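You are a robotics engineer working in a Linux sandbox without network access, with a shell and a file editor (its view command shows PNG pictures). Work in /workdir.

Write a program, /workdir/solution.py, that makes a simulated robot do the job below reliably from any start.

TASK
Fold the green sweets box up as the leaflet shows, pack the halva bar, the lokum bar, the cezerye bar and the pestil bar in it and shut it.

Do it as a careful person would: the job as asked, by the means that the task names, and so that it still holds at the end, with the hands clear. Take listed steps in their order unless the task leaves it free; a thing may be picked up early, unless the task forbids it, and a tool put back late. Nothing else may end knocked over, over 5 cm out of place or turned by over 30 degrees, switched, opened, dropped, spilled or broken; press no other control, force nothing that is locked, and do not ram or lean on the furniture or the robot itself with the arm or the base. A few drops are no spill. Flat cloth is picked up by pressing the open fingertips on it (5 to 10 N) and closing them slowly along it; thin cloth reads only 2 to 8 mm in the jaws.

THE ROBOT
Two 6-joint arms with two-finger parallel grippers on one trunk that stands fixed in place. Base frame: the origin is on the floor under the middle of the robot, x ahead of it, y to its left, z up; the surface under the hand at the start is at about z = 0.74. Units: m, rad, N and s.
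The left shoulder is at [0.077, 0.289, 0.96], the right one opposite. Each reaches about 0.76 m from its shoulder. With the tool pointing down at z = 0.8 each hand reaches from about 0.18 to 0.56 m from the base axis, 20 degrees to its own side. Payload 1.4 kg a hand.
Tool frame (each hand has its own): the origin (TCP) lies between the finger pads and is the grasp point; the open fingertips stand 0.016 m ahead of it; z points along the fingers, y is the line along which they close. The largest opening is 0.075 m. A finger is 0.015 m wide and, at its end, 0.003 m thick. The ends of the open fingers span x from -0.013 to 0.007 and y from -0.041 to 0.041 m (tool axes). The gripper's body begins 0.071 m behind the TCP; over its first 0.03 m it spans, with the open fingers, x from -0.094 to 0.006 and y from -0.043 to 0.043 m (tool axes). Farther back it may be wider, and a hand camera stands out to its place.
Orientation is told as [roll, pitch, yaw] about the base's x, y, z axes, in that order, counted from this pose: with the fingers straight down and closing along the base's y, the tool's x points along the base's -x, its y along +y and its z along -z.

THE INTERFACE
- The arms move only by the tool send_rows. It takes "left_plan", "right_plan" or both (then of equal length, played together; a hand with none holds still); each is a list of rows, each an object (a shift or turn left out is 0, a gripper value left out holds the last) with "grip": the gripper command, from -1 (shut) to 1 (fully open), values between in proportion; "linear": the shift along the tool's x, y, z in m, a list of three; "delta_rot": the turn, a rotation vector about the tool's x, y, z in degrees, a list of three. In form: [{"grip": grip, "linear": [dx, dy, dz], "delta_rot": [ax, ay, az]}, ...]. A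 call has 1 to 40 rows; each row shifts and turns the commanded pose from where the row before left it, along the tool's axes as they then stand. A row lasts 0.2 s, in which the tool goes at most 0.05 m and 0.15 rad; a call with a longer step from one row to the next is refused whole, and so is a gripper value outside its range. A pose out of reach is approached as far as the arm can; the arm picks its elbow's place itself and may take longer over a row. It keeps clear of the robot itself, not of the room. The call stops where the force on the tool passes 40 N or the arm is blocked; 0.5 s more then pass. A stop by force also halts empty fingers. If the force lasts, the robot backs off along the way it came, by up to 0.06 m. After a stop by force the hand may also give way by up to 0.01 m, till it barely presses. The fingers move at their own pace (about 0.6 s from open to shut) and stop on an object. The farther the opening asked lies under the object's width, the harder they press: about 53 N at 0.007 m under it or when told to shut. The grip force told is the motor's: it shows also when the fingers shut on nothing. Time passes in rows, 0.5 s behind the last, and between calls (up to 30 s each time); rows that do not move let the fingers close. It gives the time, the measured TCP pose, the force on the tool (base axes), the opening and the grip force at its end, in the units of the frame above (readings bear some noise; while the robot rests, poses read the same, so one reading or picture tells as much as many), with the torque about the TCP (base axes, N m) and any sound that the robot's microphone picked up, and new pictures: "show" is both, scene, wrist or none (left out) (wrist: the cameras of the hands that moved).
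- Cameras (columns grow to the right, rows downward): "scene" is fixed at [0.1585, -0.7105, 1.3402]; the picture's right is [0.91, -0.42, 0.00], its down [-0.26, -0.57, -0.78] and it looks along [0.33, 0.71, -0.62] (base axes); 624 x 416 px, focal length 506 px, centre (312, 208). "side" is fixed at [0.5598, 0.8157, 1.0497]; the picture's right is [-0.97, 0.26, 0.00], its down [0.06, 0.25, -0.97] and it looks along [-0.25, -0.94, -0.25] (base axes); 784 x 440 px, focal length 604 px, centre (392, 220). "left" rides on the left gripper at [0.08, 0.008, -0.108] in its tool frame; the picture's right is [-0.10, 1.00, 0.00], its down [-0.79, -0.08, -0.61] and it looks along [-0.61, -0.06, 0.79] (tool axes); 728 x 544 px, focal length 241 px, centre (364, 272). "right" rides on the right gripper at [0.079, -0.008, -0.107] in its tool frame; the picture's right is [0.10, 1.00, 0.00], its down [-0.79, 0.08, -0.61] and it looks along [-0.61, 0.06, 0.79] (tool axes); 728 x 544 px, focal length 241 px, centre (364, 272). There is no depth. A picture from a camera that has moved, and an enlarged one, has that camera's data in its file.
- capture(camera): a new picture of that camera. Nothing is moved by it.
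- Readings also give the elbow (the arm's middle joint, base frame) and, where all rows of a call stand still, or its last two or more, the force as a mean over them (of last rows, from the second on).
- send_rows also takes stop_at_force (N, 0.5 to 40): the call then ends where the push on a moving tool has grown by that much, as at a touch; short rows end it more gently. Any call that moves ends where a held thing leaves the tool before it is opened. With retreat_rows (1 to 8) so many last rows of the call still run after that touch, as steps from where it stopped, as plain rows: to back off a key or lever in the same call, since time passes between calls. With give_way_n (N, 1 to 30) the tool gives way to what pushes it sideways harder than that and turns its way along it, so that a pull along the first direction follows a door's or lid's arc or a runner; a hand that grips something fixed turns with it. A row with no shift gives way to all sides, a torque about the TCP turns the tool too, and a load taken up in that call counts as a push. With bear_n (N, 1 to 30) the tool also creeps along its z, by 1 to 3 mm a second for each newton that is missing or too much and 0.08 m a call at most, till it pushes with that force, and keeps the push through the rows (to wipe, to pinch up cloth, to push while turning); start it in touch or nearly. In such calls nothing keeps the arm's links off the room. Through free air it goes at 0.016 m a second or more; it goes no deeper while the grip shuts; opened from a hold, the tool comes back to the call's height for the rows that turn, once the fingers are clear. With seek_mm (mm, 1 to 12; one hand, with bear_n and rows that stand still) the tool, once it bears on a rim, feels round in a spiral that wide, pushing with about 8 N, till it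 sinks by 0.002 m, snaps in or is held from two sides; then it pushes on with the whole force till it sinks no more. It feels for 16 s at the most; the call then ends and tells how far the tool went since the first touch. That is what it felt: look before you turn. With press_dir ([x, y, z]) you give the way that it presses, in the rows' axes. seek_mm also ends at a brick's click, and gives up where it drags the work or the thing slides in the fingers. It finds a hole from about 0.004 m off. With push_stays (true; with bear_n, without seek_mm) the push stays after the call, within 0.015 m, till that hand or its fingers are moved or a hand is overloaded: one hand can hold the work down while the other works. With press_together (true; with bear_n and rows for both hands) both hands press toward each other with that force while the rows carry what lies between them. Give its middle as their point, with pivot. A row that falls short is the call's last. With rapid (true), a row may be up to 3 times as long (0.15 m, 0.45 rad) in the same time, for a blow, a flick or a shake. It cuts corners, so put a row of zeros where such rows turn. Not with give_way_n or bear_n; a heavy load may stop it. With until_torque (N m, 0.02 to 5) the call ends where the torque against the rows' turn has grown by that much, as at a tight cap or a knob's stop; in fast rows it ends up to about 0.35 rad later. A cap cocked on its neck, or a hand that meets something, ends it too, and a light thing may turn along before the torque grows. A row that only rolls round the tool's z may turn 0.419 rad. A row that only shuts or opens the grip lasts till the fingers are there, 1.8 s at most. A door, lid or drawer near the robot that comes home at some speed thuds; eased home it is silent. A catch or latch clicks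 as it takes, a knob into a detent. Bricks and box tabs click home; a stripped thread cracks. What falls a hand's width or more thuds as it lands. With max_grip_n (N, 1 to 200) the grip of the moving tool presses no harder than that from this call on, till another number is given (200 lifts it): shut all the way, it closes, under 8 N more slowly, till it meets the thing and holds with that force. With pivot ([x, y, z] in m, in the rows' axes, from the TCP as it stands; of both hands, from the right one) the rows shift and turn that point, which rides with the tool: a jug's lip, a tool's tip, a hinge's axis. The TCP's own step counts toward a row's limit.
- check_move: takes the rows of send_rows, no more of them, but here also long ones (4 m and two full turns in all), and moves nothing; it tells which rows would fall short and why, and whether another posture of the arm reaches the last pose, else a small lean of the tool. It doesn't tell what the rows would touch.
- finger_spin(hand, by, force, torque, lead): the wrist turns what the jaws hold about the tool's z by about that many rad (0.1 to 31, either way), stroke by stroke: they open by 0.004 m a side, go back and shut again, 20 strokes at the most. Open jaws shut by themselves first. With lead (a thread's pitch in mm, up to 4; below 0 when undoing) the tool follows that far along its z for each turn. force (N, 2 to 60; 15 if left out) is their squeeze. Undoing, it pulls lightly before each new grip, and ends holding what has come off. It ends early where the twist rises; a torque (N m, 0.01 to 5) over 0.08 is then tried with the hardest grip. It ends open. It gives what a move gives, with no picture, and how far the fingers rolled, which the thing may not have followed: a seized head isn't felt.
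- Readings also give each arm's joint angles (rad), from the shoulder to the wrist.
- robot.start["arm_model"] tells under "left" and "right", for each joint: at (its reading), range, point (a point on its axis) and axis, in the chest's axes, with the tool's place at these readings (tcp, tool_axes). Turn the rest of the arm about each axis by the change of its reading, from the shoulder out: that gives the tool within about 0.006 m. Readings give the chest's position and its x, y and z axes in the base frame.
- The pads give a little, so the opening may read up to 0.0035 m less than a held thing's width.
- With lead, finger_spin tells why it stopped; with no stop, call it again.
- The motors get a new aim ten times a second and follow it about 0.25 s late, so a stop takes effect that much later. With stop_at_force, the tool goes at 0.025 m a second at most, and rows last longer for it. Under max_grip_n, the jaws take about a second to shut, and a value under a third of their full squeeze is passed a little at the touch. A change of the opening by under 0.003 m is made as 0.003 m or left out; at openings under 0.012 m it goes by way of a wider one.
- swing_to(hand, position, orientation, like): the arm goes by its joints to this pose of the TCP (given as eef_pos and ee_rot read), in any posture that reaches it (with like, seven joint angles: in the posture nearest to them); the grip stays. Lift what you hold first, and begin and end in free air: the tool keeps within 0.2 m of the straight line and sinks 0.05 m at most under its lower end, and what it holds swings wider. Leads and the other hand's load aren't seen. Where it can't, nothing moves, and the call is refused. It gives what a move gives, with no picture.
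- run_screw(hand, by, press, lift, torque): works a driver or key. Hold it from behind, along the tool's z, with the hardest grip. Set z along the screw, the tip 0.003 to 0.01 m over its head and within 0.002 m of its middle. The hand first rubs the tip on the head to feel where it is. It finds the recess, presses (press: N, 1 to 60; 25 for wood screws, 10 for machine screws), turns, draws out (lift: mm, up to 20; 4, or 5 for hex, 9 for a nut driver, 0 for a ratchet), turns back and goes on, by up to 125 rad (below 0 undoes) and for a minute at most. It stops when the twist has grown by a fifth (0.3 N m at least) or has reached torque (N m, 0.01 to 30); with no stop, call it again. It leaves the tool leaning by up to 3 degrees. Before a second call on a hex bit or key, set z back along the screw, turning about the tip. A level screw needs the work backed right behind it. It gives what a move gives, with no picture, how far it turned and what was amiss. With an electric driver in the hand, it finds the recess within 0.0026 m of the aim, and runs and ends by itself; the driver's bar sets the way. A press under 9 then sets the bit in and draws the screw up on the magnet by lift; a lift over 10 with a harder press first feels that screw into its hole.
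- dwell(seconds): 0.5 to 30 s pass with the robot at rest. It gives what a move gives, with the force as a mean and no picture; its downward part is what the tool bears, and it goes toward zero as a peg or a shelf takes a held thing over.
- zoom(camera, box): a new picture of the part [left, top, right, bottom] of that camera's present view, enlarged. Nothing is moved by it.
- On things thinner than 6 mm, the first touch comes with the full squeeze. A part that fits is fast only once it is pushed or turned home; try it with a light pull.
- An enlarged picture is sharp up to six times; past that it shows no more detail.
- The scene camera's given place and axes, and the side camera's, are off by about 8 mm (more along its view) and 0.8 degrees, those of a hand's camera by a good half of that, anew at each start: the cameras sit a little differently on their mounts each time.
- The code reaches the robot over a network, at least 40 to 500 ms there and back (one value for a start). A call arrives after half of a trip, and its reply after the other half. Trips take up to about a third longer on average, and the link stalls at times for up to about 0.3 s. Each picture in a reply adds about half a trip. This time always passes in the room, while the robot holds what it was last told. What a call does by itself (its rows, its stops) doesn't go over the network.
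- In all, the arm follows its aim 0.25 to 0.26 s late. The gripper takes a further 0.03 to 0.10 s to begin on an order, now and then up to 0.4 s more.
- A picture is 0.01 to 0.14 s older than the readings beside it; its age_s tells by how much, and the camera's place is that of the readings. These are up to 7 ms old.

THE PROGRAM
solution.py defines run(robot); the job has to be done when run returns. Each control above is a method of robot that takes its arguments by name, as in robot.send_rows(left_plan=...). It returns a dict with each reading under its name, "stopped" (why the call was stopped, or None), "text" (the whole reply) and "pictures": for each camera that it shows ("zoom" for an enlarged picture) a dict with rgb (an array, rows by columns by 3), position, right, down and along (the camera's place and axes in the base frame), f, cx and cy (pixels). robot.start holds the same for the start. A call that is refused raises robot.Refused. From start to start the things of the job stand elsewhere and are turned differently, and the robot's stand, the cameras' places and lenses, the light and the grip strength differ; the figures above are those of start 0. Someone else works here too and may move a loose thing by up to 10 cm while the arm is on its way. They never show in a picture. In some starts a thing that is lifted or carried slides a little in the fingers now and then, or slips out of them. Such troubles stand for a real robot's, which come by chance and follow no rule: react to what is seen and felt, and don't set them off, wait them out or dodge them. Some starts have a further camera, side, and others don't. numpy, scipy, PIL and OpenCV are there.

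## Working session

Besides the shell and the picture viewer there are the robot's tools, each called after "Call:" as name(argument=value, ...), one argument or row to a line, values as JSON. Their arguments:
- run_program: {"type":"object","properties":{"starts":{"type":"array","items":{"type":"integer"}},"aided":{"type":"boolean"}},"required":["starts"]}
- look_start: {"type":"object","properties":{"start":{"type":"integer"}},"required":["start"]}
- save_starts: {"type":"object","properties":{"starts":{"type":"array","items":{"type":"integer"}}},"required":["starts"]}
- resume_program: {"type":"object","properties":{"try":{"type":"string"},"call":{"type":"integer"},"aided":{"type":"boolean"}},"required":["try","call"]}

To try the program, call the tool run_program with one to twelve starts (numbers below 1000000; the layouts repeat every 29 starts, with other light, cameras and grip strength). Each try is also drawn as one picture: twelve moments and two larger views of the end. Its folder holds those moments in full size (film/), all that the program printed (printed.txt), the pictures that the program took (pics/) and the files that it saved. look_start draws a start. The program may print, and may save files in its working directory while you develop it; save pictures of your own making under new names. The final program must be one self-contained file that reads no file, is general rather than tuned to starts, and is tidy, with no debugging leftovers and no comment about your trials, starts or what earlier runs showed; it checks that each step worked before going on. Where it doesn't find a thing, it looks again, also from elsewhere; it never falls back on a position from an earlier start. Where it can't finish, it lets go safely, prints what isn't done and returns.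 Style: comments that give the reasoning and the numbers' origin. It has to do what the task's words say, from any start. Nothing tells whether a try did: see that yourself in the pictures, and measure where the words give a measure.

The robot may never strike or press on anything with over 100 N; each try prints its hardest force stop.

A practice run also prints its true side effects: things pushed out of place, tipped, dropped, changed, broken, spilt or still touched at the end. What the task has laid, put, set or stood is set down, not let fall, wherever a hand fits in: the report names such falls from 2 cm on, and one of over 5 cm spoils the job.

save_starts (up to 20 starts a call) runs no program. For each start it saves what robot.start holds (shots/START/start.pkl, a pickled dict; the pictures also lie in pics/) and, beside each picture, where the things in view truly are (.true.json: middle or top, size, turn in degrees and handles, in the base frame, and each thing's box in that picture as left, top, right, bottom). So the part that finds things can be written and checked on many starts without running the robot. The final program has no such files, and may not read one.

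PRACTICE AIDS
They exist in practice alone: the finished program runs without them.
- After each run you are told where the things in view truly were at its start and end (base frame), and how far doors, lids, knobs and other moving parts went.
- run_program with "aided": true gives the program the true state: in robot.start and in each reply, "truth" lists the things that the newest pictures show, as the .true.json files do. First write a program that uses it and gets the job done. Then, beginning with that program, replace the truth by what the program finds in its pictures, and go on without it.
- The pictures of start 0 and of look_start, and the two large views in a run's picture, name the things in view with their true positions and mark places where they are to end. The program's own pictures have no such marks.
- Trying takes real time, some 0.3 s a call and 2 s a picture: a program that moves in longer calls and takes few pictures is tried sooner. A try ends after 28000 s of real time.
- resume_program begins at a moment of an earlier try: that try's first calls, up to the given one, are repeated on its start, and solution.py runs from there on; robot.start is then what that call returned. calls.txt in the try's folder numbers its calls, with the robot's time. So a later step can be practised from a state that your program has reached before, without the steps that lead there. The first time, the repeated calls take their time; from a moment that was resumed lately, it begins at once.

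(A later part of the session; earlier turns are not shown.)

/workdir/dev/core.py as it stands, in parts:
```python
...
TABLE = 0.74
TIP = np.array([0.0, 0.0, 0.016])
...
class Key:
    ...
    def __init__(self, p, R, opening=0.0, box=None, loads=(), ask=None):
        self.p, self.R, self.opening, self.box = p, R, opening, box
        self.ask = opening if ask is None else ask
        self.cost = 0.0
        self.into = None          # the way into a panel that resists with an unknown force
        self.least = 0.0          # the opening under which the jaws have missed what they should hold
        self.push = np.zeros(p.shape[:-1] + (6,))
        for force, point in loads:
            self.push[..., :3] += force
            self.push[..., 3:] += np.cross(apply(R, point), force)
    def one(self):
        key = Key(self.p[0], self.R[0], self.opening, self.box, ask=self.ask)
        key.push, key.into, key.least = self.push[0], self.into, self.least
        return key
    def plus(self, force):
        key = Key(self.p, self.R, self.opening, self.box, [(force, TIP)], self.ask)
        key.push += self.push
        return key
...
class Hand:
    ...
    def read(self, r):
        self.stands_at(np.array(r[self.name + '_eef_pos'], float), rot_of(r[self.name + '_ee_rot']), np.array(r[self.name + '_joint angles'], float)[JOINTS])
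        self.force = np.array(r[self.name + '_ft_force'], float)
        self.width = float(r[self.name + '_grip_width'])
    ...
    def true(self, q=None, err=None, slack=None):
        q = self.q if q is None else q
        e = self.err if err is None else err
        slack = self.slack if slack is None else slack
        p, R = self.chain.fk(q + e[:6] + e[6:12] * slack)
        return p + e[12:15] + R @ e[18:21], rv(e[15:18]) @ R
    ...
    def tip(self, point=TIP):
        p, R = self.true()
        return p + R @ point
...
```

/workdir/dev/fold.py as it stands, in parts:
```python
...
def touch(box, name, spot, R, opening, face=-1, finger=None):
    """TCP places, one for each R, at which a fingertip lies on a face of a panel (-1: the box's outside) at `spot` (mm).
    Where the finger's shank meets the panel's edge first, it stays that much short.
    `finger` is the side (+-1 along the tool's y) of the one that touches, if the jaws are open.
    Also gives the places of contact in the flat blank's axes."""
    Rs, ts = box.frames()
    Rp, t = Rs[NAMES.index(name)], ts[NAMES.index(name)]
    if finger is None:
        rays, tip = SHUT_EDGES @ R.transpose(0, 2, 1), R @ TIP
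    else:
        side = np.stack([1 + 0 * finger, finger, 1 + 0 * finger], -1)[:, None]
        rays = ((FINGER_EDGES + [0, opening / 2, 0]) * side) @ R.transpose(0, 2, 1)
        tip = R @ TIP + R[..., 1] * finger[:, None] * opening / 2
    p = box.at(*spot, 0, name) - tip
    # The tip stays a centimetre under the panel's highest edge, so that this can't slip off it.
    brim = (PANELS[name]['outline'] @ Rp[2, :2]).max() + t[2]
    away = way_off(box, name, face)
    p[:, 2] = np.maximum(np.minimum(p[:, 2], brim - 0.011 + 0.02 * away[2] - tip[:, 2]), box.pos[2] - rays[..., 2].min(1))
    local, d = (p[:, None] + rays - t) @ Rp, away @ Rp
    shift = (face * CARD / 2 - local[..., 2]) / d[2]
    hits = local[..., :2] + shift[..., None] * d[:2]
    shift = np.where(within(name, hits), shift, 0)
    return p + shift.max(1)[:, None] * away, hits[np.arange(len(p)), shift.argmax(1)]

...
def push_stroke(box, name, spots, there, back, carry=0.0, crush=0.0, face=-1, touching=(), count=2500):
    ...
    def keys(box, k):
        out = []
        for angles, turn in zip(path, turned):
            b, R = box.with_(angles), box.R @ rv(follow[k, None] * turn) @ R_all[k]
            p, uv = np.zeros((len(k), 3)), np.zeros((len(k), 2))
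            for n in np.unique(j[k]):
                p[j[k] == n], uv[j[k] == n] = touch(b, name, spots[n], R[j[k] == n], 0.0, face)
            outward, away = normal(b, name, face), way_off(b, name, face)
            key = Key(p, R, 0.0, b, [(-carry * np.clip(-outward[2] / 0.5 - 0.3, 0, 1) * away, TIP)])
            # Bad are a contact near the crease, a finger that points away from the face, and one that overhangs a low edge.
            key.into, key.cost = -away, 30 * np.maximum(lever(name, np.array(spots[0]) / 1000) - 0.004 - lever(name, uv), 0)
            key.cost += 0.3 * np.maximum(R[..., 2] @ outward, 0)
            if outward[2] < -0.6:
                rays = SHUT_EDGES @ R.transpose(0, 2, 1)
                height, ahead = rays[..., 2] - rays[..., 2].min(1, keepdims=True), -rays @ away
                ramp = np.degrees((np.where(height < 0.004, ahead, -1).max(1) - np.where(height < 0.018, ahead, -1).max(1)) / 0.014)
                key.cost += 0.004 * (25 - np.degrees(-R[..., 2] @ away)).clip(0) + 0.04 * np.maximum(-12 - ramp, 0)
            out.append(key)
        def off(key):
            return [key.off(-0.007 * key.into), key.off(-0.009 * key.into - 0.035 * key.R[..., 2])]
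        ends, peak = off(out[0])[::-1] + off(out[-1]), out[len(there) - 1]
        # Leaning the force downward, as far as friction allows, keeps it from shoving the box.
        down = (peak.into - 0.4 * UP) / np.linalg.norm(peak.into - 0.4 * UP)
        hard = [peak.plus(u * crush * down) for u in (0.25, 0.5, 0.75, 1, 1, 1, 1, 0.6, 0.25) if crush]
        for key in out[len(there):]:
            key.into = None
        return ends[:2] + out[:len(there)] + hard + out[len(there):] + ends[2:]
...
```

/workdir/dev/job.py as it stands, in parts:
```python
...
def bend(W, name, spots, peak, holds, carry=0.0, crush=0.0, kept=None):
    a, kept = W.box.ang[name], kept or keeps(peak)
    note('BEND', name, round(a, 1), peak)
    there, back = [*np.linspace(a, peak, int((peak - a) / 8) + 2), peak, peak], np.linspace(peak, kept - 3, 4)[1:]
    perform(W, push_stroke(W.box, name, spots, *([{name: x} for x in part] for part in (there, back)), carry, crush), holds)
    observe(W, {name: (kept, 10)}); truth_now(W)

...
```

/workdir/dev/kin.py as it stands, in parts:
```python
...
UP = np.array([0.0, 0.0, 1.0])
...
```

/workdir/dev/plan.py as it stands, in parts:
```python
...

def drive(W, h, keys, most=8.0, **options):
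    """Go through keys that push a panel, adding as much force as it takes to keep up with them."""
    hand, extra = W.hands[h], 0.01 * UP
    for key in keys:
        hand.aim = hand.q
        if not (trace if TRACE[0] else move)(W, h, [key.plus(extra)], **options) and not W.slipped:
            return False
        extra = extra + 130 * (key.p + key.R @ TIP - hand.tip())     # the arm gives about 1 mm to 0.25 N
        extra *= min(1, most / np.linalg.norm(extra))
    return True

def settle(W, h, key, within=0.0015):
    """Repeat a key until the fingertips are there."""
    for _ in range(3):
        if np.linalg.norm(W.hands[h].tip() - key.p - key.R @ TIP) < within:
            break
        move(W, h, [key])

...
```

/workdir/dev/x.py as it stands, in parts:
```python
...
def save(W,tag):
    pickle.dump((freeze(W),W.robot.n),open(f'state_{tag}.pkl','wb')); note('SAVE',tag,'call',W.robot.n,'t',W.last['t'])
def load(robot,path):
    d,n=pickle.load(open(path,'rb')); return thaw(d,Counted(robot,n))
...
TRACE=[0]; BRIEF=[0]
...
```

```bash
cd /workdir/dev; cat dbg.py x.py off.py; for e in e31 e37 e38 e39 e41; do echo "#### $e"; cat $e.py; done; cat mk.sh lg.sh last.sh
```

```text
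TRUE={'front wall':'front','wall top':'top','inner wall':'inner','back wall':'back','lid':'lid','lid flap':'flap','left side':'side-','right side':'side+','left front ear':'fear-','right front ear':'fear+','left back ear':'bear-','right back ear':'bear+','left lid wing':'wing-','right lid wing':'wing+'}
def true_box(truth,prev=None):
    T={t['name']:t for t in truth}
    b=T['green sweets box']; ang=dict(prev.ang) if prev else {}
    for n,t in T.items():
        if n[17:] in TRUE: ang[TRUE[n[17:]]]=t['now']
    B=Box([*b['centre'][:2],0.7415],Rz(b['yaw']),ang); B.tilt=b.get('tilt'); B.z=b['centre'][2]
    B.known=[TRUE[n[17:]] for n in T if n[17:] in TRUE]
    return B
def draw(box,view,name=None,extra=None,up=1):
    im=cv2.resize(view.rgb[:,:,::-1].copy(),None,fx=up,fy=up,interpolation=cv2.INTER_CUBIC)
    e=visible_edges(box,view)
    off,w=find_edges(view,e,0.002)
    for uv,ww,o,sc in zip(e['uv'],w,off,e['scale']):
        cv2.circle(im,tuple(np.round(((uv+0.5)*up-0.5)*16).astype(int).tolist()),16,(0,255,255) if ww>0 and abs(o)<max(1,0.001*sc) else (0,0,255),-1,cv2.LINE_AA,4)
    for P in (extra if extra is not None else []):
        uv=view.project(P)[0]; cv2.circle(im,tuple(np.round(((uv+0.5)*up-0.5)*16).astype(int).tolist()),32,(255,0,255),-1,cv2.LINE_AA,4)
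    if name: cv2.imwrite(name,im)
    return im
def loadpic(f):
    import json
    p=json.load(open(f[:-4]+'.json')); p['rgb']=cv2.imread(f)[:,:,::-1].copy(); return p
LOG=open('log.txt','w')
def note(*a):
    print(*a,file=LOG,flush=True)
def mm(v,k=1): return np.round(np.asarray(v)*1000,k).tolist()
np.set_printoptions(suppress=True,linewidth=200)
class Counted:
    def __init__(s,r,n=0): s.r,s.n,s.start,s.Refused=r,n,r.start,r.Refused
    def __getattr__(s,k):
        def f(**kw):
            s.n+=1; return getattr(s.r,k)(**kw)
        return f
def freeze(W):
    d={k:v for k,v in W.__dict__.items() if k not in('robot','hands','fixed','box','last')}
    d['box']=(W.box.pos,W.box.R,W.box.ang); d['fixed']={c:(v.pos,v.R,v.f,v.c,v.size) for c,v in W.fixed.items()}
    d['hands']={h:{**H.__dict__,'chain':H.chain.__dict__} for h,H in W.hands.items()}
    return d
def thaw(d,robot=None):
    def mk(cls,dd):
        o=cls.__new__(cls); o.__dict__.update(dd); return o
    W=mk(World,d); W.robot=robot; W.last=getattr(robot,'start',None); W.box=Box(*d['box'])
    W.fixed={c:mk(View,dict(pos=v[0],R=v[1],f=v[2],c=v[3],size=v[4],_feat=None)) for c,v in d['fixed'].items()}
    W.hands={h:mk(Hand,{**H,'chain':mk(Chain,H['chain'])}) for h,H in d['hands'].items()}
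    return W
def save(W,tag):
    pickle.dump((freeze(W),W.robot.n),open(f'state_{tag}.pkl','wb')); note('SAVE',tag,'call',W.robot.n,'t',W.last['t'])
def load(robot,path):
    d,n=pickle.load(open(path,'rb')); return thaw(d,Counted(robot,n))
def known_truth(replies):
    T=None; kn=set()
    for r in replies:
        if 'truth' in r:
            try: T=true_box(r['truth'],T); kn|=set(T.known)
            except KeyError: pass
    if T is not None: T.known=kn
    return T
def look(W,cams,reaches=(0.012,0.006,0.003,0.002,0.0015),tag=None):
    rs=[]; ns=[]
    for c in cams:
        rs.append(W.robot.capture(camera=c)); ns.append((c,W.robot.n))
    T=known_truth(rs)
    pickle.dump((freeze(W),ns,reaches,None if T is None else (T.pos,T.R,{k:T.ang[k] for k in T.known})),open(f'look_{ns[0][1]:04d}.pkl','wb'))
    views=[W.place_view(c,r['pictures'][c]) for c,r in zip(cams,rs)]
    info=W.update(views,reaches); b=W.box
    if T is None: note('look',ns[0][1],cams,info['all'],mm(b.pos),round(b.yaw,1),{k:round(v) for k,v in b.ang.items() if abs(v)>1.5})
    else: note('look',ns[0][1],*cams,info['all'],'off',mm(b.pos-T.pos,0),round(b.yaw-T.yaw),' '.join(f'{k} {b.ang[k]:.0f}/{T.ang[k]:.0f}' for k in HINGES if k in T.known and abs(b.ang[k]-T.ang[k])>2))
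    W.true=None if T is None else {k:T.ang[k] for k in T.known}
    return info
def setup(robot):
    W=World(Counted(robot)); T=true_box(robot.start['truth']); W.box=Box(T.pos,T.R,T.ang)
    for h,H in W.hands.items():
        eye,m=find_eye(H,W.robot.zoom(camera=h,box=[250,200,480,372])['pictures']['zoom'])
        H.eye=(eye,H.eye[1])
    aid_things(W,robot.start['truth'])
    views=[W.place_view(c,p) for c,p in robot.start['pictures'].items()]
    W.update(views,(0.03,0.02,0.012,0.006,0.003,0.002,0.0015))
    return W
def truth_now(W,tag=''):
    rs=[W.robot.capture(camera=c) for c in ('scene','left','right')]; T=known_truth(rs)
    note('TRUE',tag,W.robot.n,' '.join(f'{k} {T.ang[k]:.1f}' for k in HINGES if k in T.known and abs(T.ang[k])>0.5),mm(T.pos[:2],0),round(T.yaw),T.tilt)
    return T
def sync(W):
    if W.true:
        for k,v in W.true.items():
            if abs(W.box.ang[k]-v)>2: W.unsure(k,v,1.0)
NS=[0]
def trace(W,h,keys,every=1,**options):
    H=W.hands[h]
    for n in range(0,len(keys),every):
        ok=move(W,h,keys[n:n+every],**options); G=W.last[h+'_grip_force']
        r=W.robot.zoom(camera=h,box=[164,120,564,420]); cv2.imwrite(f's_{NS[0]:03d}.png',r['pictures']['zoom']['rgb'][:,:,::-1]); NS[0]+=1
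        T=known_truth([r]); p,R=H.true(); pa,Ra=H.true(H.aim)
        tips=[np.round(W.box.local(p+R@(TIP+[0,s*H.width/2,0])),1).tolist() for s in(-1,1)]
        if BRIEF[0]:
            if NS[0]%TRACE[0]==0: note(' s',NS[0]-1,*[t[1:] if BRIEF[0]=='y' else t[::2] for t in np.round(tips).tolist()[:1+(H.width>0.002)]],f'w{H.width*1000:.0f}','lag',np.round((pa+Ra@TIP-p-R@TIP)@W.box.R*1000).tolist(),'P',np.round(H.push[:3]@W.box.R).tolist(),
             '' if T is None else ' '.join(f'{k} {T.ang[k]:.0f}' for k in HINGES if k in T.known and abs(T.ang[k]-W.box.ang[k])>2)+f' {mm((T.pos-W.box.pos)[:2]@W.box.R[:2,:2],0)} {T.tilt}')
        else: note('   s',NS[0]-1,'tips',*tips,'w',mm(H.width),mm(H.opening,0),'G',G,'lag',np.round((pa+Ra@TIP-p-R@TIP)@W.box.R*1000).tolist(),np.round(np.degrees(lg(Ra@R.T))@W.box.R).tolist(),'push',np.round(H.push[:3]@W.box.R).tolist(),'F',np.round(-H.force@W.box.R).tolist(),
             '' if T is None else ' '.join(f'{k} {T.ang[k]:.0f}' for k in HINGES if k in T.known and abs(T.ang[k]-W.box.ang[k])>1)+f' box {mm((T.pos-W.box.pos)[:2]@W.box.R[:2,:2],0)} {T.tilt}')
        if not ok and not W.slipped: break
    return ok
TRACE=[0]; BRIEF=[0]
def load_look(robot,path,n):
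    return thaw(pickle.load(open(path,'rb'))[0],Counted(robot,n))
def run(robot):
    try: run2(robot)
    except Exception:
        import traceback; note(''.join(l for l in traceback.format_exc().splitlines(True) if '^^' not in l)[-500:])
LEAF20=block((0.605,-0.104,0.872),(0.21,0.149,0.004),Rz(-100)@Rx(60))

def aid_things(W,truth):
    pts=[W.box.at(*(1000*p),0,n)[:2] for n in NAMES for p in PANELS[n]['outline']]
    for t in truth:
        if t['name'].endswith(' bar'):
            W.things[t['name'][:-4]]=block(t['centre'],(0.0425,0.016,0.0095),Rz(t['yaw'])); pts.append(t['centre'][:2])
    W.things['leaflet']=LEAF20
    m,R,half=W.things['leaflet']; pts+=[(m+R@[s*half[0],0,0])[:2] for s in(-1,1)]
    W.table=cv2.convexHull(np.array(pts,np.float32))
import os,sys,pickle
os.makedirs('/tmp/off',exist_ok=True); _cwd=os.getcwd(); os.chdir('/tmp/off')
exec(''.join(open('/workdir/dev/'+f).read() for f in('base.py','model.py','kin.py','core.py','plan.py','eye.py','fold.py','job.py','dbg.py','x.py')))
os.chdir(_cwd)
class Fake:
    def __init__(s,n): s.start=pickle.load(open(f'/workdir/shots/{n}/start.pkl','rb'))
def why(W,h,s,touching=(),mate=None):
    """binding constraints for one key"""
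    hand=W.hands[h]; out={}
    depth=np.r_[TIP[2]-hand_balls(s.opening)[:,2],[1]*ARM_BALLS]; margin=np.clip(0.003+0.1*depth,0,0.012)
    for told in (0,1):
        p,R=hand.told(s.p[None],s.R[None],s.push[None]) if told else (s.p[None],s.R[None])
        q,room,j=hand.chain.ik(p,R); out['room%d'%told]=float(((room+0.02)/0.05 if told else (room-0.03)/0.2)[0]),int(np.argmin(np.minimum(q-hand.chain.lo,hand.chain.hi-q)))
        c,r=arm_balls(p,R,j,s.opening)
        g=np.where(depth>0.02+told,c[...,2]-r-TABLE-CARD,1)[0]/margin; out['table%d'%told]=g.min(),g.argmin()
        for name,b in (TRUNK if told else {**TRUNK,**W.things,**panel_blocks(s.box or W.box)}).items():
            counts=depth>0.045 if name in touching else depth<1 if name==h else True
            g=np.where(counts,block_gap(c,r,b)-(0.003 if told else -0.004*(name in TRUNK)),1)[0]/margin; out[name+str(told)]=g.min(),g.argmin()
    return ' '.join(f'{k}:{v[0]:.2f}#{v[1]}' for k,v in sorted(out.items(),key=lambda kv:kv[1][0])[:2])
def diag(W,st,n=3):
    keys=st.keys(W.box,np.arange(len(st.cost)))
    for h in HANDS:
        sc=np.array([ease(W,h,s.p,s.R,s.opening,s.box,NOBODY,st.touching,-9,s.push) for s in keys[::2]+keys[-1:]])
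        for i in np.argsort(st.cost-sc.min(0))[:n]:
            j=sc[:,i].argmin(); s=(st.steps(W.box,i)[::2]+st.steps(W.box,i)[-1:])[j]
            print(h,i,round(sc[j,i],2),'cost',round(st.cost[i],2),'key',2*j,'z',s.R[:,2].round(2),'x',s.R[:,0].round(2),why(W,h,s,st.touching))

import json,glob
def shot_truth(n): return sum([json.load(open(f))['things'] for f in glob.glob(f'/workdir/shots/{n}/pics/000_*.true.json')],[])

def offline(W,verbose=True):
    """perfect tracking, no pictures; reports how near the commanded poses come"""
    g=globals(); W.stat=dict(calls=0,rows=0,looks=0,arm=9,trunk=9)
    def play(commands,opening=None,rest=2,**options):
        n=0
        for h,w in (opening or {}).items(): W.hands[h].opening=W.hands[h].width=np.atleast_1d(w)[-1]
        for h,c in commands.items():
            H=W.hands[h]; n=max(n,len(H.rows(c))); H.q=H.aim.copy()
            P,Q=H.chain.fk(np.array(c)); a,r=arm_balls(P,Q,H.chain.ik(P,Q)[2],H.opening); m=shape_of(W,other(h))
            gap=ball_gap(a,r,m[1],m[2]); tr=min(block_gap(a,r,b).min() for k,b in TRUNK.items() if k!=h)
            if verbose and (gap.min()<0.006 or tr<0.002): print('   NEAR',h,'row',gap.argmin(),'of',len(gap),mm(gap.min()),'trunk',mm(tr))
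            W.stat['arm']=min(W.stat['arm'],gap.min()); W.stat['trunk']=min(W.stat['trunk'],tr)
        W.stat['calls']+=1; W.stat['rows']+=n+rest
        W.last={h+'_grip_force':0 for h in HANDS}; W.last['t']=0
        return True
    W.play=play; W.true=None
    def look(W,cams,*a,**k): W.stat['looks']+=len(cams)
    g['look']=look; g['truth_now']=g['save']=lambda *a,**k:None; g['note']=print if verbose else lambda *a:None
    Hand.learn=lambda s,b:None
    return W
#### e31
def run2(robot):
    global HOLD
    HOLD=14.0
    W=load(robot,'/workdir/runs/037_start20/state_scooped+.pkl'); W.things['leaflet']=LEAF20
    for t,s in SIDES:
        n='side'+t
        scoop(W,{n:1},n,[(s*141.5,y) for y in(0,-25,25,-45,45)],90-90*s)
        bend(W,n,[(s*131,y) for y in(0,-35,35)],140,MIDDLE,4,24,84); save(W,n)
    HOLD=10.0
    for t,s in SIDES:
        bend(W,'fear'+t,[(s*113,-110)],143,MIDDLE)
        bend(W,'bear'+t,[(s*113,105)],143,MIDDLE); save(W,'ears'+t)
#### e37
def run2(robot):
    W=load(robot,'/workdir/runs/059_start20/state_straight.pkl'); BRIEF[0]='y'
    st=roll_stroke(W.box); h,i=get_ready(W,st,REAR); look(W,[h]); sync(W); ks=st.steps(W.box,i); g=other(h)
    move(W,h,ks[:2],max_grip_n=25); settle(W,h,ks[1]); note('holder',W.hands[g].force)
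    n=2+sum(k.into is not None for k in ks)
    drive(W,h,ks[2:n]); TRACE[0]=3; trace(W,h,ks[n:-2]); note('holder',W.hands[g].force); save(W,'pinched')
    TRACE[0]=1; last=ks[-3]
    trace(W,h,[last]*2,max_grip_n=8)
    trace(W,h,[last.plus(-f*UP) for f in (4,8,12,16)],max_grip_n=12)
    trace(W,h,[last.plus(-f*UP) for f in (16,20,24)],max_grip_n=20)
    trace(W,h,[last]+ks[-2:])
    observe(W,{n:(88,8) for n in ROLL}); truth_now(W); save(W,'rolled')
#### e38
def run2(robot):
    W=load(robot,'/workdir/runs/062_start20/state_rolled.pkl'); BRIEF[0]='y'; TRACE[0]=1
    h='right'; park(W,'left'); look(W,[h]); sync(W)
    b=W.box; R=b.R@jaw_axes(90,0,np.array([0]),np.array([0]))[0]
    best=max(((ease(W,h,(b.at(0,-62.5,47.5)-Q@TIP)[None],Q[None],0.0,touching=ROLL)[0],n,Q) for n,Q in enumerate(b.R@jaw_axes(90,0,np.array([0,0,15,15,-15,-15]),np.array([0,180]*3)))),key=lambda o:o[0])
    R=best[2]; note(best[:2]); k=Key(b.at(0,-62.0,47.5)-R@TIP,R,0.0)
    travel(W,h,(k.p+0.03*UP,R),0.0); look(W,[h]); sync(W); k=Key(W.box.at(0,-62.0,47.5)-R@TIP,R,0.0)
    move(W,h,[k.off(0.004*UP)]); settle(W,h,k.off(0.004*UP))
    trace(W,h,[k.plus(-f*UP) for f in (3,8,14,20,26,10,2)]+[k.off(0.03*UP)])
    truth_now(W)
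    b=W.box; R=b.R@Rx(-35)@jaw_axes(90,0,np.array([0]),np.array([-90]))[0]
    save(W,'pressed')
#### e39
LID=[(x,y) for y in (150,170,130) for x in (0,30,-30)]
def run2(robot):
    W=load(robot,'/workdir/runs/063_start20/state_pressed.pkl') if not isinstance(robot,World) else robot
    if W is not robot: W.unsure('top',90,1); W.unsure('inner',89,1); H=W.hands['left']; H.band=np.array([[-6, -25, -26, -14, -10, -11], [6, 25, 10, 17, 10, 11]]) / 1000; H.cmd=H.command(H.q,H.sense,0)
    scoop(W,{'flap':1},'flap',[(x,271) for x in (0,30,-30,55,-55)],90)
    bend(W,'flap',[(x,262) for x in (0,30,-30,55,-55)],176,LID,4,6); save(W,'flap')
    for t,s in SIDES:
        scoop(W,{'wing'+t:1},'wing'+t,[(s*129.1,y) for y in (185,170,200)],90-90*s)
        bend(W,'wing'+t,[(s*120,y) for y in (185,170,200)],165,LID,4); save(W,'wing'+t)
#### e41
LID=[(x,y) for y in (150,170,130) for x in (0,30,-30)]
def run2(robot):
    W=load(robot,'/workdir/runs/066_start20/state_wing-.pkl'); TRACE[0]=1; BRIEF[0]='x'
    bend(W,'wing-',[(-120,y) for y in (185,170,200)],165,LID,4); save(W,'wing-')
#!/bin/bash
cd /workdir; cat dev/base.py dev/model.py dev/kin.py dev/core.py dev/plan.py dev/eye.py dev/fold.py dev/job.py dev/dbg.py dev/x.py "$@" > /workdir/solution.py
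#!/bin/bash
cat ${1:-$(/workdir/dev/last.sh)}/log.txt | sed 's/\.0\b//g; s/, / /g' | sed "s,\] \[[^]]*\] w 0 0 G [^l]*lag,] lag," | cut -c1-${2:-175}
#!/bin/bash
ls -d /workdir/runs/* | tail -${1:-1}
```

```bash
cd /workdir/dev; python3 - <<'E'
s=open('plan.py').read()
old=s[s.index('def drive('):s.index('def settle(')]
new='''def drive(W, h, keys, most=9.0, **options):
    """Go through keys that push a panel, adding as much force as it takes to keep up with them."""
    hand, extra = W.hands[h], 0.01 * UP
    for key in keys:
        for _ in range(4):
            hand.aim = hand.q
            if not (trace if TRACE[0] else move)(W, h, [key.plus(extra)], **options) and not W.slipped:
                return False
            lag = key.p + key.R @ TIP - hand.tip()
            extra = extra + 150 * lag     # the arm gives about 1 mm to 0.25 N
            hardest = np.linalg.norm(extra) > most
            extra *= min(1, most / np.linalg.norm(extra))
            if lag @ key.into < 0.004 or hardest:
                break
    return True

'''
open('plan.py','w').write(s.replace(old,new))
E
cat > e42.py <<'E'
LID=[(x,y) for y in (150,170,130) for x in (0,30,-30)]
def run2(robot):
    W=load(robot,'/workdir/runs/066_start20/state_wing-.pkl'); TRACE[0]=2; BRIEF[0]='x'
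    bend(W,'wing-',[(-120,y) for y in (185,170,200)],165,LID,4); save(W,'wing-')
E
./mk.sh dev/e42.py; python3 -c "
import json,glob
for f in glob.glob('/workdir/shots/20/pics/000_scene.true.json'):
    for t in json.load(open(f))['things']:
        if 'bar' in t['name'] or 'inside' in t['name'] or t['name']=='green sweets box': print(t)
"
```

```text
{'name': 'green sweets box', 'centre': [0.354, -0.071, 0.741], 'size': [0.193, 0.133, 0.003], 'yaw': 0.0, 'tilt': 0, 'foot_top_z': [0.74, 0.743], 'box': [211, 168, 317, 229]}
{'name': 'halva bar', 'centre': [0.273, 0.258, 0.749], 'size': [0.085, 0.032, 0.019], 'yaw': -1.0, 'tilt': 0, 'foot_top_z': [0.74, 0.759], 'box': [344, 283, 398, 317]}
{'name': 'green sweets box inside', 'top': [0.354, -0.069, 0.743], 'size': [0.166, 0.096], 'yaw': 0.0}
{'name': 'lokum bar', 'centre': [0.446, 0.293, 0.749], 'size': [0.085, 0.032, 0.019], 'yaw': 77.0, 'tilt': 0, 'foot_top_z': [0.74, 0.759], 'box': [266, 326, 293, 384]}
{'name': 'cezerye bar', 'centre': [0.25, -0.302, 0.749], 'size': [0.085, 0.032, 0.019], 'yaw': -4.0, 'tilt': 0, 'foot_top_z': [0.74, 0.759], 'box': [256, 120, 292, 138]}
{'name': 'pestil bar', 'centre': [0.401, -0.289, 0.749], 'size': [0.085, 0.032, 0.019], 'yaw': -174.0, 'tilt': 0, 'foot_top_z': [0.74, 0.759], 'box': [197, 134, 235, 155]}
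```

Call:
resume_program(
  try="066_start20",
  call=854,
  aided=true,
)

```text
start 20: the program ran to its end; ended at 1090 s after 87 calls; force stops 0; side effects: gb box lid is still touched; picture: runs/068_start20/film.png
truly, at the start (base frame, m): green sweets box middle [0.354, -0.071, 0.741], turned 0.0 degrees; halva bar middle [0.273, 0.258, 0.749], turned -1.0 degrees; green sweets box inside top [0.354, -0.069, 0.743], turned 0.0 degrees; lokum bar middle [0.446, 0.293, 0.749], turned 77.0 degrees; cezerye bar middle [0.25, -0.302, 0.749], turned -4.0 degrees; pestil bar middle [0.401, -0.289, 0.749], turned -174.0 degrees; green sweets box inner wall middle [0.354, -0.212, 0.741], turned to 0.0 degrees (shut 90.0, open 0.0); green sweets box wall top middle [0.354, -0.186, 0.741], turned to -0.0 degrees (shut 90.0, open 0.0); green sweets box front wall middle [0.354, -0.16, 0.741], turned to -0.0 degrees (shut 90.0, open 0.0); green sweets box left front ear middle [0.235, -0.163, 0.741], turned to -0.0 degrees (shut 90.0, open 0.0); green sweets box left lid wing middle [0.245, 0.105, 0.741], turned to 0.0 degrees (shut 90.0, open 0.0); green sweets box left back ear middle [0.235, 0.018, 0.741], turned to 0.0 degrees (shut 90.0, open 0.0); green sweets box lid middle [0.354, 0.102, 0.741], turned to -0.0 degrees (shut 90.0, open 0.0); green sweets box back wall middle [0.354, 0.018, 0.741], turned to -0.0 degrees (shut 90.0, open 0.0); green sweets box right front ear middle [0.473, -0.163, 0.741], turned to -0.0 degrees (shut 90.0, open 0.0); green sweets box left side middle [0.235, -0.071, 0.741], turned to 0.0 degrees (shut 90.0, open 0.0)
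truly, at the end (base frame, m): green sweets box middle [0.365, -0.078, 0.742], turned -12.0 degrees; halva bar middle [0.273, 0.258, 0.749], turned -1.0 degrees; green sweets box inside top [0.365, -0.076, 0.743], turned -12.0 degrees; lokum bar middle [0.446, 0.293, 0.749], turned 77.0 degrees; cezerye bar middle [0.25, -0.302, 0.749], turned -4.0 degrees; pestil bar middle [0.401, -0.289, 0.749], turned -174.0 degrees; green sweets box back wall middle [0.383, 0.01, 0.741], turned to -0.0 degrees (shut 90.0, open 0.0); green sweets box lid middle [0.4, 0.092, 0.741], turned to 0.0 degrees (shut 90.0, open 0.0); green sweets box left lid wing middle [0.298, 0.116, 0.753], turned to 42.6 degrees (shut 90.0, open 0.0); green sweets box right back ear middle [0.449, -0.026, 0.764], turned to 80.0 degrees (shut 90.0, open 0.0); green sweets box right lid wing middle [0.49, 0.076, 0.758], turned to 92.1 degrees (shut 90.0, open 0.0); green sweets box lid flap middle [0.412, 0.149, 0.759], turned to 100.8 degrees (shut 90.0, open 0.0); green sweets box left back ear middle [0.308, 0.003, 0.764], turned to 79.7 degrees (shut 90.0, open 0.0); green sweets box right side middle [0.46, -0.097, 0.764], turned to 89.2 degrees (shut 90.0, open 0.0); green sweets box left side middle [0.27, -0.058, 0.764], turned to 89.3 degrees (shut 90.0, open 0.0); green sweets box inner wall middle [0.353, -0.136, 0.764], turned to 89.3 degrees (shut 90.0, open 0.0)
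truly, parts that move: green sweets box inner wall turns from 90 (shut) to 0 (open) degrees: 0 at the start, 0 to 89.3 on the way, 89.3 at the end; green sweets box wall top turns from 90 (shut) to 0 (open) degrees: -0 at the start, -0 to -0 on the way, -0 at the end; green sweets box front wall turns from 90 (shut) to 0 (open) degrees: -0 at the start, -0 to -0 on the way, -0 at the end; green sweets box left front ear turns from 90 (shut) to 0 (open) degrees: -0 at the start, -0 to -0 on the way, -0 at the end; green sweets box left lid wing turns from 90 (shut) to 0 (open) degrees: 0 at the start, 0 to 112.7 on the way, 42.6 at the end; green sweets box left back ear turns from 90 (shut) to 0 (open) degrees: 0 at the start, 0 to 79.7 on the way, 79.7 at the end; green sweets box lid turns from 90 (shut) to 0 (open) degrees: -0 at the start, -0 to -0 on the way, 0 at the end; green sweets box back wall turns from 90 (shut) to 0 (open) degrees: -0 at the start, -0 to -0 on the way, -0 at the end
```

```bash
/workdir/dev/lg.sh
```

```text
BEND wing- 18.7 165
READY left 573 0.64
look 856 left (123 146) off [3 -0 2] 0 
 s 1 [-141 2] w0 lag [3 -1 -1] P [0 0 0]  [-3 -0] 0
 s 3 [-127 6] w0 lag [-2 -0 -1] P [4 0 -0] wing- 25 [-2 -0] 0
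 s 5 [-123 13] w0 lag [-2 -1 1] P [3 0 0] wing- 38 [-2 -0] 0
 s 7 [-120 20] w0 lag [1 -2 1] P [2 -0 1] wing- 41 [-2 -0] 0
 s 9 [-119 22] w0 lag [5 -1 1] P [2 -1 1] wing- 41 [-2 1] 0
 s 11 [-119 22] w0 lag [5 -2 1] P [3 -2 1] wing- 40 [-2 1] 0
 s 13 [-111 26] w0 lag [7 -2 1] P [2 -2 1] wing- 48 [-0 -1] 0
 s 15 [-111 26] w0 lag [5 -0 -0] P [4 -3 1] wing- 48 [1 -1] 0
 s 17 [-99 30] w0 lag [-0 -1 -4] P [6 -3 1] wing- 62 [4 -2] 0
 s 19 [-65 35] w0 lag [-26 22 -6] P [2 -2 -0] wing- 56 [4 -2] 0
 s 21 [-79 27] w0 lag [-10 2 0] P [-0 -0 -0] wing- 43 [4 -2] 0
 s 23 [-74 24] w0 lag [-6 3 1] P [-0 -0 0] wing- 43 [4 -2] 0
 s 25 [-71 20] w0 lag [-3 2 0] P [-1 -1 0] wing- 43 [4 -2] 0
 s 27 [-65 12] w0 lag [-1 -1 1] P [-1 -0 0] wing- 43 [4 -2] 0
 s 29 [-66 8] w0 lag [2 0 1] P [-2 -1 1] wing- 43 [4 -2] 0
 s 31 [-74 20] w0 lag [2 -1 1] P [0 0 0] wing- 43 [4 -2] 0
 s 33 [-95 25] w0 lag [-4 3 1] P [0 0 0] wing- 43 [4 -2] 0
 s 35 [-110 62] w0 lag [-2 0 -1] P [0 0 0] wing- 43 [4 -2] 0
look 935 left right scene side (680 954) off [3 0 2] 1 wing- 93/43
  now front 89.5 top 90 inner 88.9 flap 100 side+ 89.7 fear+ 89.7 bear+ 80.9 wing+ 92.2 side- 89.1 fear- 89 bear- 80.5 wing- 42.6
TRUE  941 inner 89.3 flap 100.8 side+ 89.2 bear+ 80 wing+ 92.1 side- 89.3 bear- 79.7 wing- 42.6 [365 -78] -12 0
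SAVE wing- call 941 t 1088.7
```

```bash
cd /workdir/dev; python3 - <<'E'
s=open('plan.py').read()
old=s[s.index('def drive('):s.index('def settle(')]
new='''def drive(W, h, keys, most=9.0, **options):
    """Go through keys that push a panel, adding as much force as it takes to keep up with them."""
    hand, extra, behind = W.hands[h], np.zeros(3), 0.0
    for key in keys:
        for _ in range(5):
            # A panel's edge is as much lower as the finger lags, and the tip must stay under it.
            step = key.plus(extra + 0.01 * UP)
            step.p = key.p - UP * np.clip(behind, 0, 0.008) * key.rise
            hand.aim = hand.q
            if not (trace if TRACE[0] else move)(W, h, [step], **options) and not W.slipped:
                return False
            lag = step.p + key.R @ TIP - hand.tip()
            behind = lag @ key.into
            if behind < -0.016:
                return False
            extra = extra + 200 * lag     # the arm gives about 1 mm to 0.25 N
            extra -= min(extra @ key.into, 0) * key.into
            hardest = np.linalg.norm(extra) > most
            extra *= most / max(most, np.linalg.norm(extra))
            if behind < 0.0035 or hardest:
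                break
    return True

'''
open('plan.py','w').write(s.replace(old,new))
s=open('core.py').read()
s=s.replace("        self.least = 0.0 ","        self.rise = 0.0           # how steeply the finger has to rise with that panel's edge\n        self.least = 0.0 ")
s=s.replace("key.push, key.into, key.least = self.push[0], self.into, self.least","key.push, key.into, key.rise, key.least = self.push[0], self.into, self.rise, self.least")
open('core.py','w').write(s)
s=open('fold.py').read()
s=s.replace("            key.cost += 0.3 * np.maximum(R[..., 2] @ outward, 0)\n","            key.cost += 0.3 * np.maximum(R[..., 2] @ outward, 0)\n            key.rise = np.clip(-2 * outward[2], 0, 1) * np.clip((outward[2] + 0.94) * 8, 0, 1)\n")
s=s.replace("brim - 0.011 + 0.02 * away[2] - tip[:, 2])","brim - 0.010 - 0.1 * min(brim - TABLE, 0.04) + 0.022 * away[2] - tip[:, 2])")
open('fold.py','w').write(s)
E
cat > e42.py <<'E'
def run2(robot):
    W=load(robot,'/workdir/runs/066_start20/state_wing-.pkl'); TRACE[0]=2; BRIEF[0]='x'
    bend(W,'wing-',[(-120,y) for y in (185,170,200)],165,[(x,y) for y in (185,165) for x in (0,30,-30)],4); save(W,'wing-')
E
./mk.sh dev/e42.py
```

```text
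(no output)
```

Call:
resume_program(
  try="066_start20",
  call=854,
  aided=true,
)

```text
start 20: the program ran to its end; ended at 1093 s after 83 calls; force stops 0; side effects: gb box lid is still touched; picture: runs/069_start20/film.png
truly, at the start (base frame, m): green sweets box middle [0.354, -0.071, 0.741], turned 0.0 degrees; halva bar middle [0.273, 0.258, 0.749], turned -1.0 degrees; green sweets box inside top [0.354, -0.069, 0.743], turned 0.0 degrees; lokum bar middle [0.446, 0.293, 0.749], turned 77.0 degrees; cezerye bar middle [0.25, -0.302, 0.749], turned -4.0 degrees; pestil bar middle [0.401, -0.289, 0.749], turned -174.0 degrees; green sweets box inner wall middle [0.354, -0.212, 0.741], turned to 0.0 degrees (shut 90.0, open 0.0); green sweets box wall top middle [0.354, -0.186, 0.741], turned to -0.0 degrees (shut 90.0, open 0.0); green sweets box front wall middle [0.354, -0.16, 0.741], turned to -0.0 degrees (shut 90.0, open 0.0); green sweets box left front ear middle [0.235, -0.163, 0.741], turned to -0.0 degrees (shut 90.0, open 0.0); green sweets box left lid wing middle [0.245, 0.105, 0.741], turned to 0.0 degrees (shut 90.0, open 0.0); green sweets box left back ear middle [0.235, 0.018, 0.741], turned to 0.0 degrees (shut 90.0, open 0.0); green sweets box lid middle [0.354, 0.102, 0.741], turned to -0.0 degrees (shut 90.0, open 0.0); green sweets box back wall middle [0.354, 0.018, 0.741], turned to -0.0 degrees (shut 90.0, open 0.0); green sweets box right front ear middle [0.473, -0.163, 0.741], turned to -0.0 degrees (shut 90.0, open 0.0); green sweets box left side middle [0.235, -0.071, 0.741], turned to 0.0 degrees (shut 90.0, open 0.0)
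truly, at the end (base frame, m): green sweets box middle [0.367, -0.075, 0.742], turned -10.0 degrees; halva bar middle [0.273, 0.258, 0.749], turned -1.0 degrees; green sweets box inside top [0.367, -0.073, 0.743], turned -10.0 degrees; lokum bar middle [0.446, 0.293, 0.749], turned 77.0 degrees; cezerye bar middle [0.25, -0.302, 0.749], turned -4.0 degrees; pestil bar middle [0.401, -0.289, 0.749], turned -174.0 degrees; green sweets box lid middle [0.396, 0.096, 0.741], turned to 0.0 degrees (shut 90.0, open 0.0); green sweets box right lid wing middle [0.487, 0.083, 0.758], turned to 92.1 degrees (shut 90.0, open 0.0); green sweets box left lid wing middle [0.306, 0.114, 0.758], turned to 91.4 degrees (shut 90.0, open 0.0); green sweets box back wall middle [0.382, 0.013, 0.741], turned to -0.0 degrees (shut 90.0, open 0.0); green sweets box lid flap middle [0.406, 0.153, 0.759], turned to 100.8 degrees (shut 90.0, open 0.0); green sweets box right back ear middle [0.449, -0.02, 0.764], turned to 80.0 degrees (shut 90.0, open 0.0); green sweets box left back ear middle [0.307, 0.004, 0.764], turned to 79.7 degrees (shut 90.0, open 0.0); green sweets box right side middle [0.462, -0.091, 0.764], turned to 89.2 degrees (shut 90.0, open 0.0); green sweets box left side middle [0.271, -0.058, 0.764], turned to 89.3 degrees (shut 90.0, open 0.0); green sweets box inner wall middle [0.356, -0.133, 0.764], turned to 89.3 degrees (shut 90.0, open 0.0)
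truly, parts that move: green sweets box inner wall turns from 90 (shut) to 0 (open) degrees: 0 at the start, 0 to 89.3 on the way, 89.3 at the end; green sweets box wall top turns from 90 (shut) to 0 (open) degrees: -0 at the start, -0 to -0 on the way, -0 at the end; green sweets box front wall turns from 90 (shut) to 0 (open) degrees: -0 at the start, -0 to -0 on the way, -0 at the end; green sweets box left front ear turns from 90 (shut) to 0 (open) degrees: -0 at the start, -0 to -0 on the way, -0 at the end; green sweets box left lid wing turns from 90 (shut) to 0 (open) degrees: 0 at the start, 0 to 164.8 on the way, 91.4 at the end; green sweets box left back ear turns from 90 (shut) to 0 (open) degrees: 0 at the start, 0 to 79.7 on the way, 79.7 at the end; green sweets box lid turns from 90 (shut) to 0 (open) degrees: -0 at the start, -0 to -0 on the way, 0 at the end; green sweets box back wall turns from 90 (shut) to 0 (open) degrees: -0 at the start, -0 to -0 on the way, -0 at the end
```

```bash
/workdir/dev/lg.sh
```

```text
BEND wing- 18.7 165
READY left 606 0.71
look 859 right (88 88) off [2 2 2] 0 
look 862 left (167 212) off [3 0 2] 0 
 s 1 [-133 2] w0 lag [-5 4 -2] P [0 0 0]  [-3 -1] 0
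 s 3 [-128 4] w0 lag [1 -0 0] P [4 -0 -0] wing- 20 [-3 -1] 0
 s 5 [-124 9] w0 lag [1 -2 1] P [5 -0 -0] wing- 29 [-2 0] 0
 s 7 [-119 15] w0 lag [4 -3 0] P [5 -1 0] wing- 40 [-2 1] 0
 s 9 [-116 16] w0 lag [5 -2 2] P [5 -2 0] wing- 43 [1 1] 0
 s 11 [-109 20] w0 lag [3 -1 1] P [5 -3 0] wing- 51 [6 1] 0
 s 13 [-85 28] w0 lag [-14 2 -5] P [5 -3 0] wing- 99 [6 1] 0
 s 15 [-87 28] w0 lag [-3 8 0] P [1 -1 -1] wing- 90 [6 1] 0
 s 17 [-85 24] w0 lag [4 -0 3] P [1 1 -1] wing- 93 [6 1] 0
 s 19 [-77 22] w0 lag [2 0 -0] P [3 1 -0] wing- 112 [6 1] 0
 s 21 [-70 18] w0 lag [1 -0 -2] P [4 1 -0] wing- 132 [6 1] 0
 s 23 [-56 13] w0 lag [-9 -0 -3] P [4 1 -1] wing- 161 [6 1] 0
 s 25 [-61 9] w0 lag [-3 -2 0] P [-0 1 -2] wing- 165 [6 1] 0
 s 27 [-85 27] w0 lag [2 -1 0] P [0 0 0] wing- 93 [6 1] 0
 s 29 [-103 22] w0 lag [-1 -0 2] P [0 0 0] wing- 91 [6 1] 0
look 931 left right scene side (794 927) off [4 0 2] 0 
  now front 89.5 top 90 inner 88.9 flap 100 side+ 89.7 fear+ 89.7 bear+ 80.9 wing+ 92.3 side- 89.1 fear- 88.9 bear- 80.5 wing- 89.6
TRUE  937 inner 89.3 flap 100.8 side+ 89.2 bear+ 80 wing+ 92.1 side- 89.3 bear- 79.7 wing- 91.4 [367 -75] -10 0
SAVE wing- call 937 t 1091.9
```

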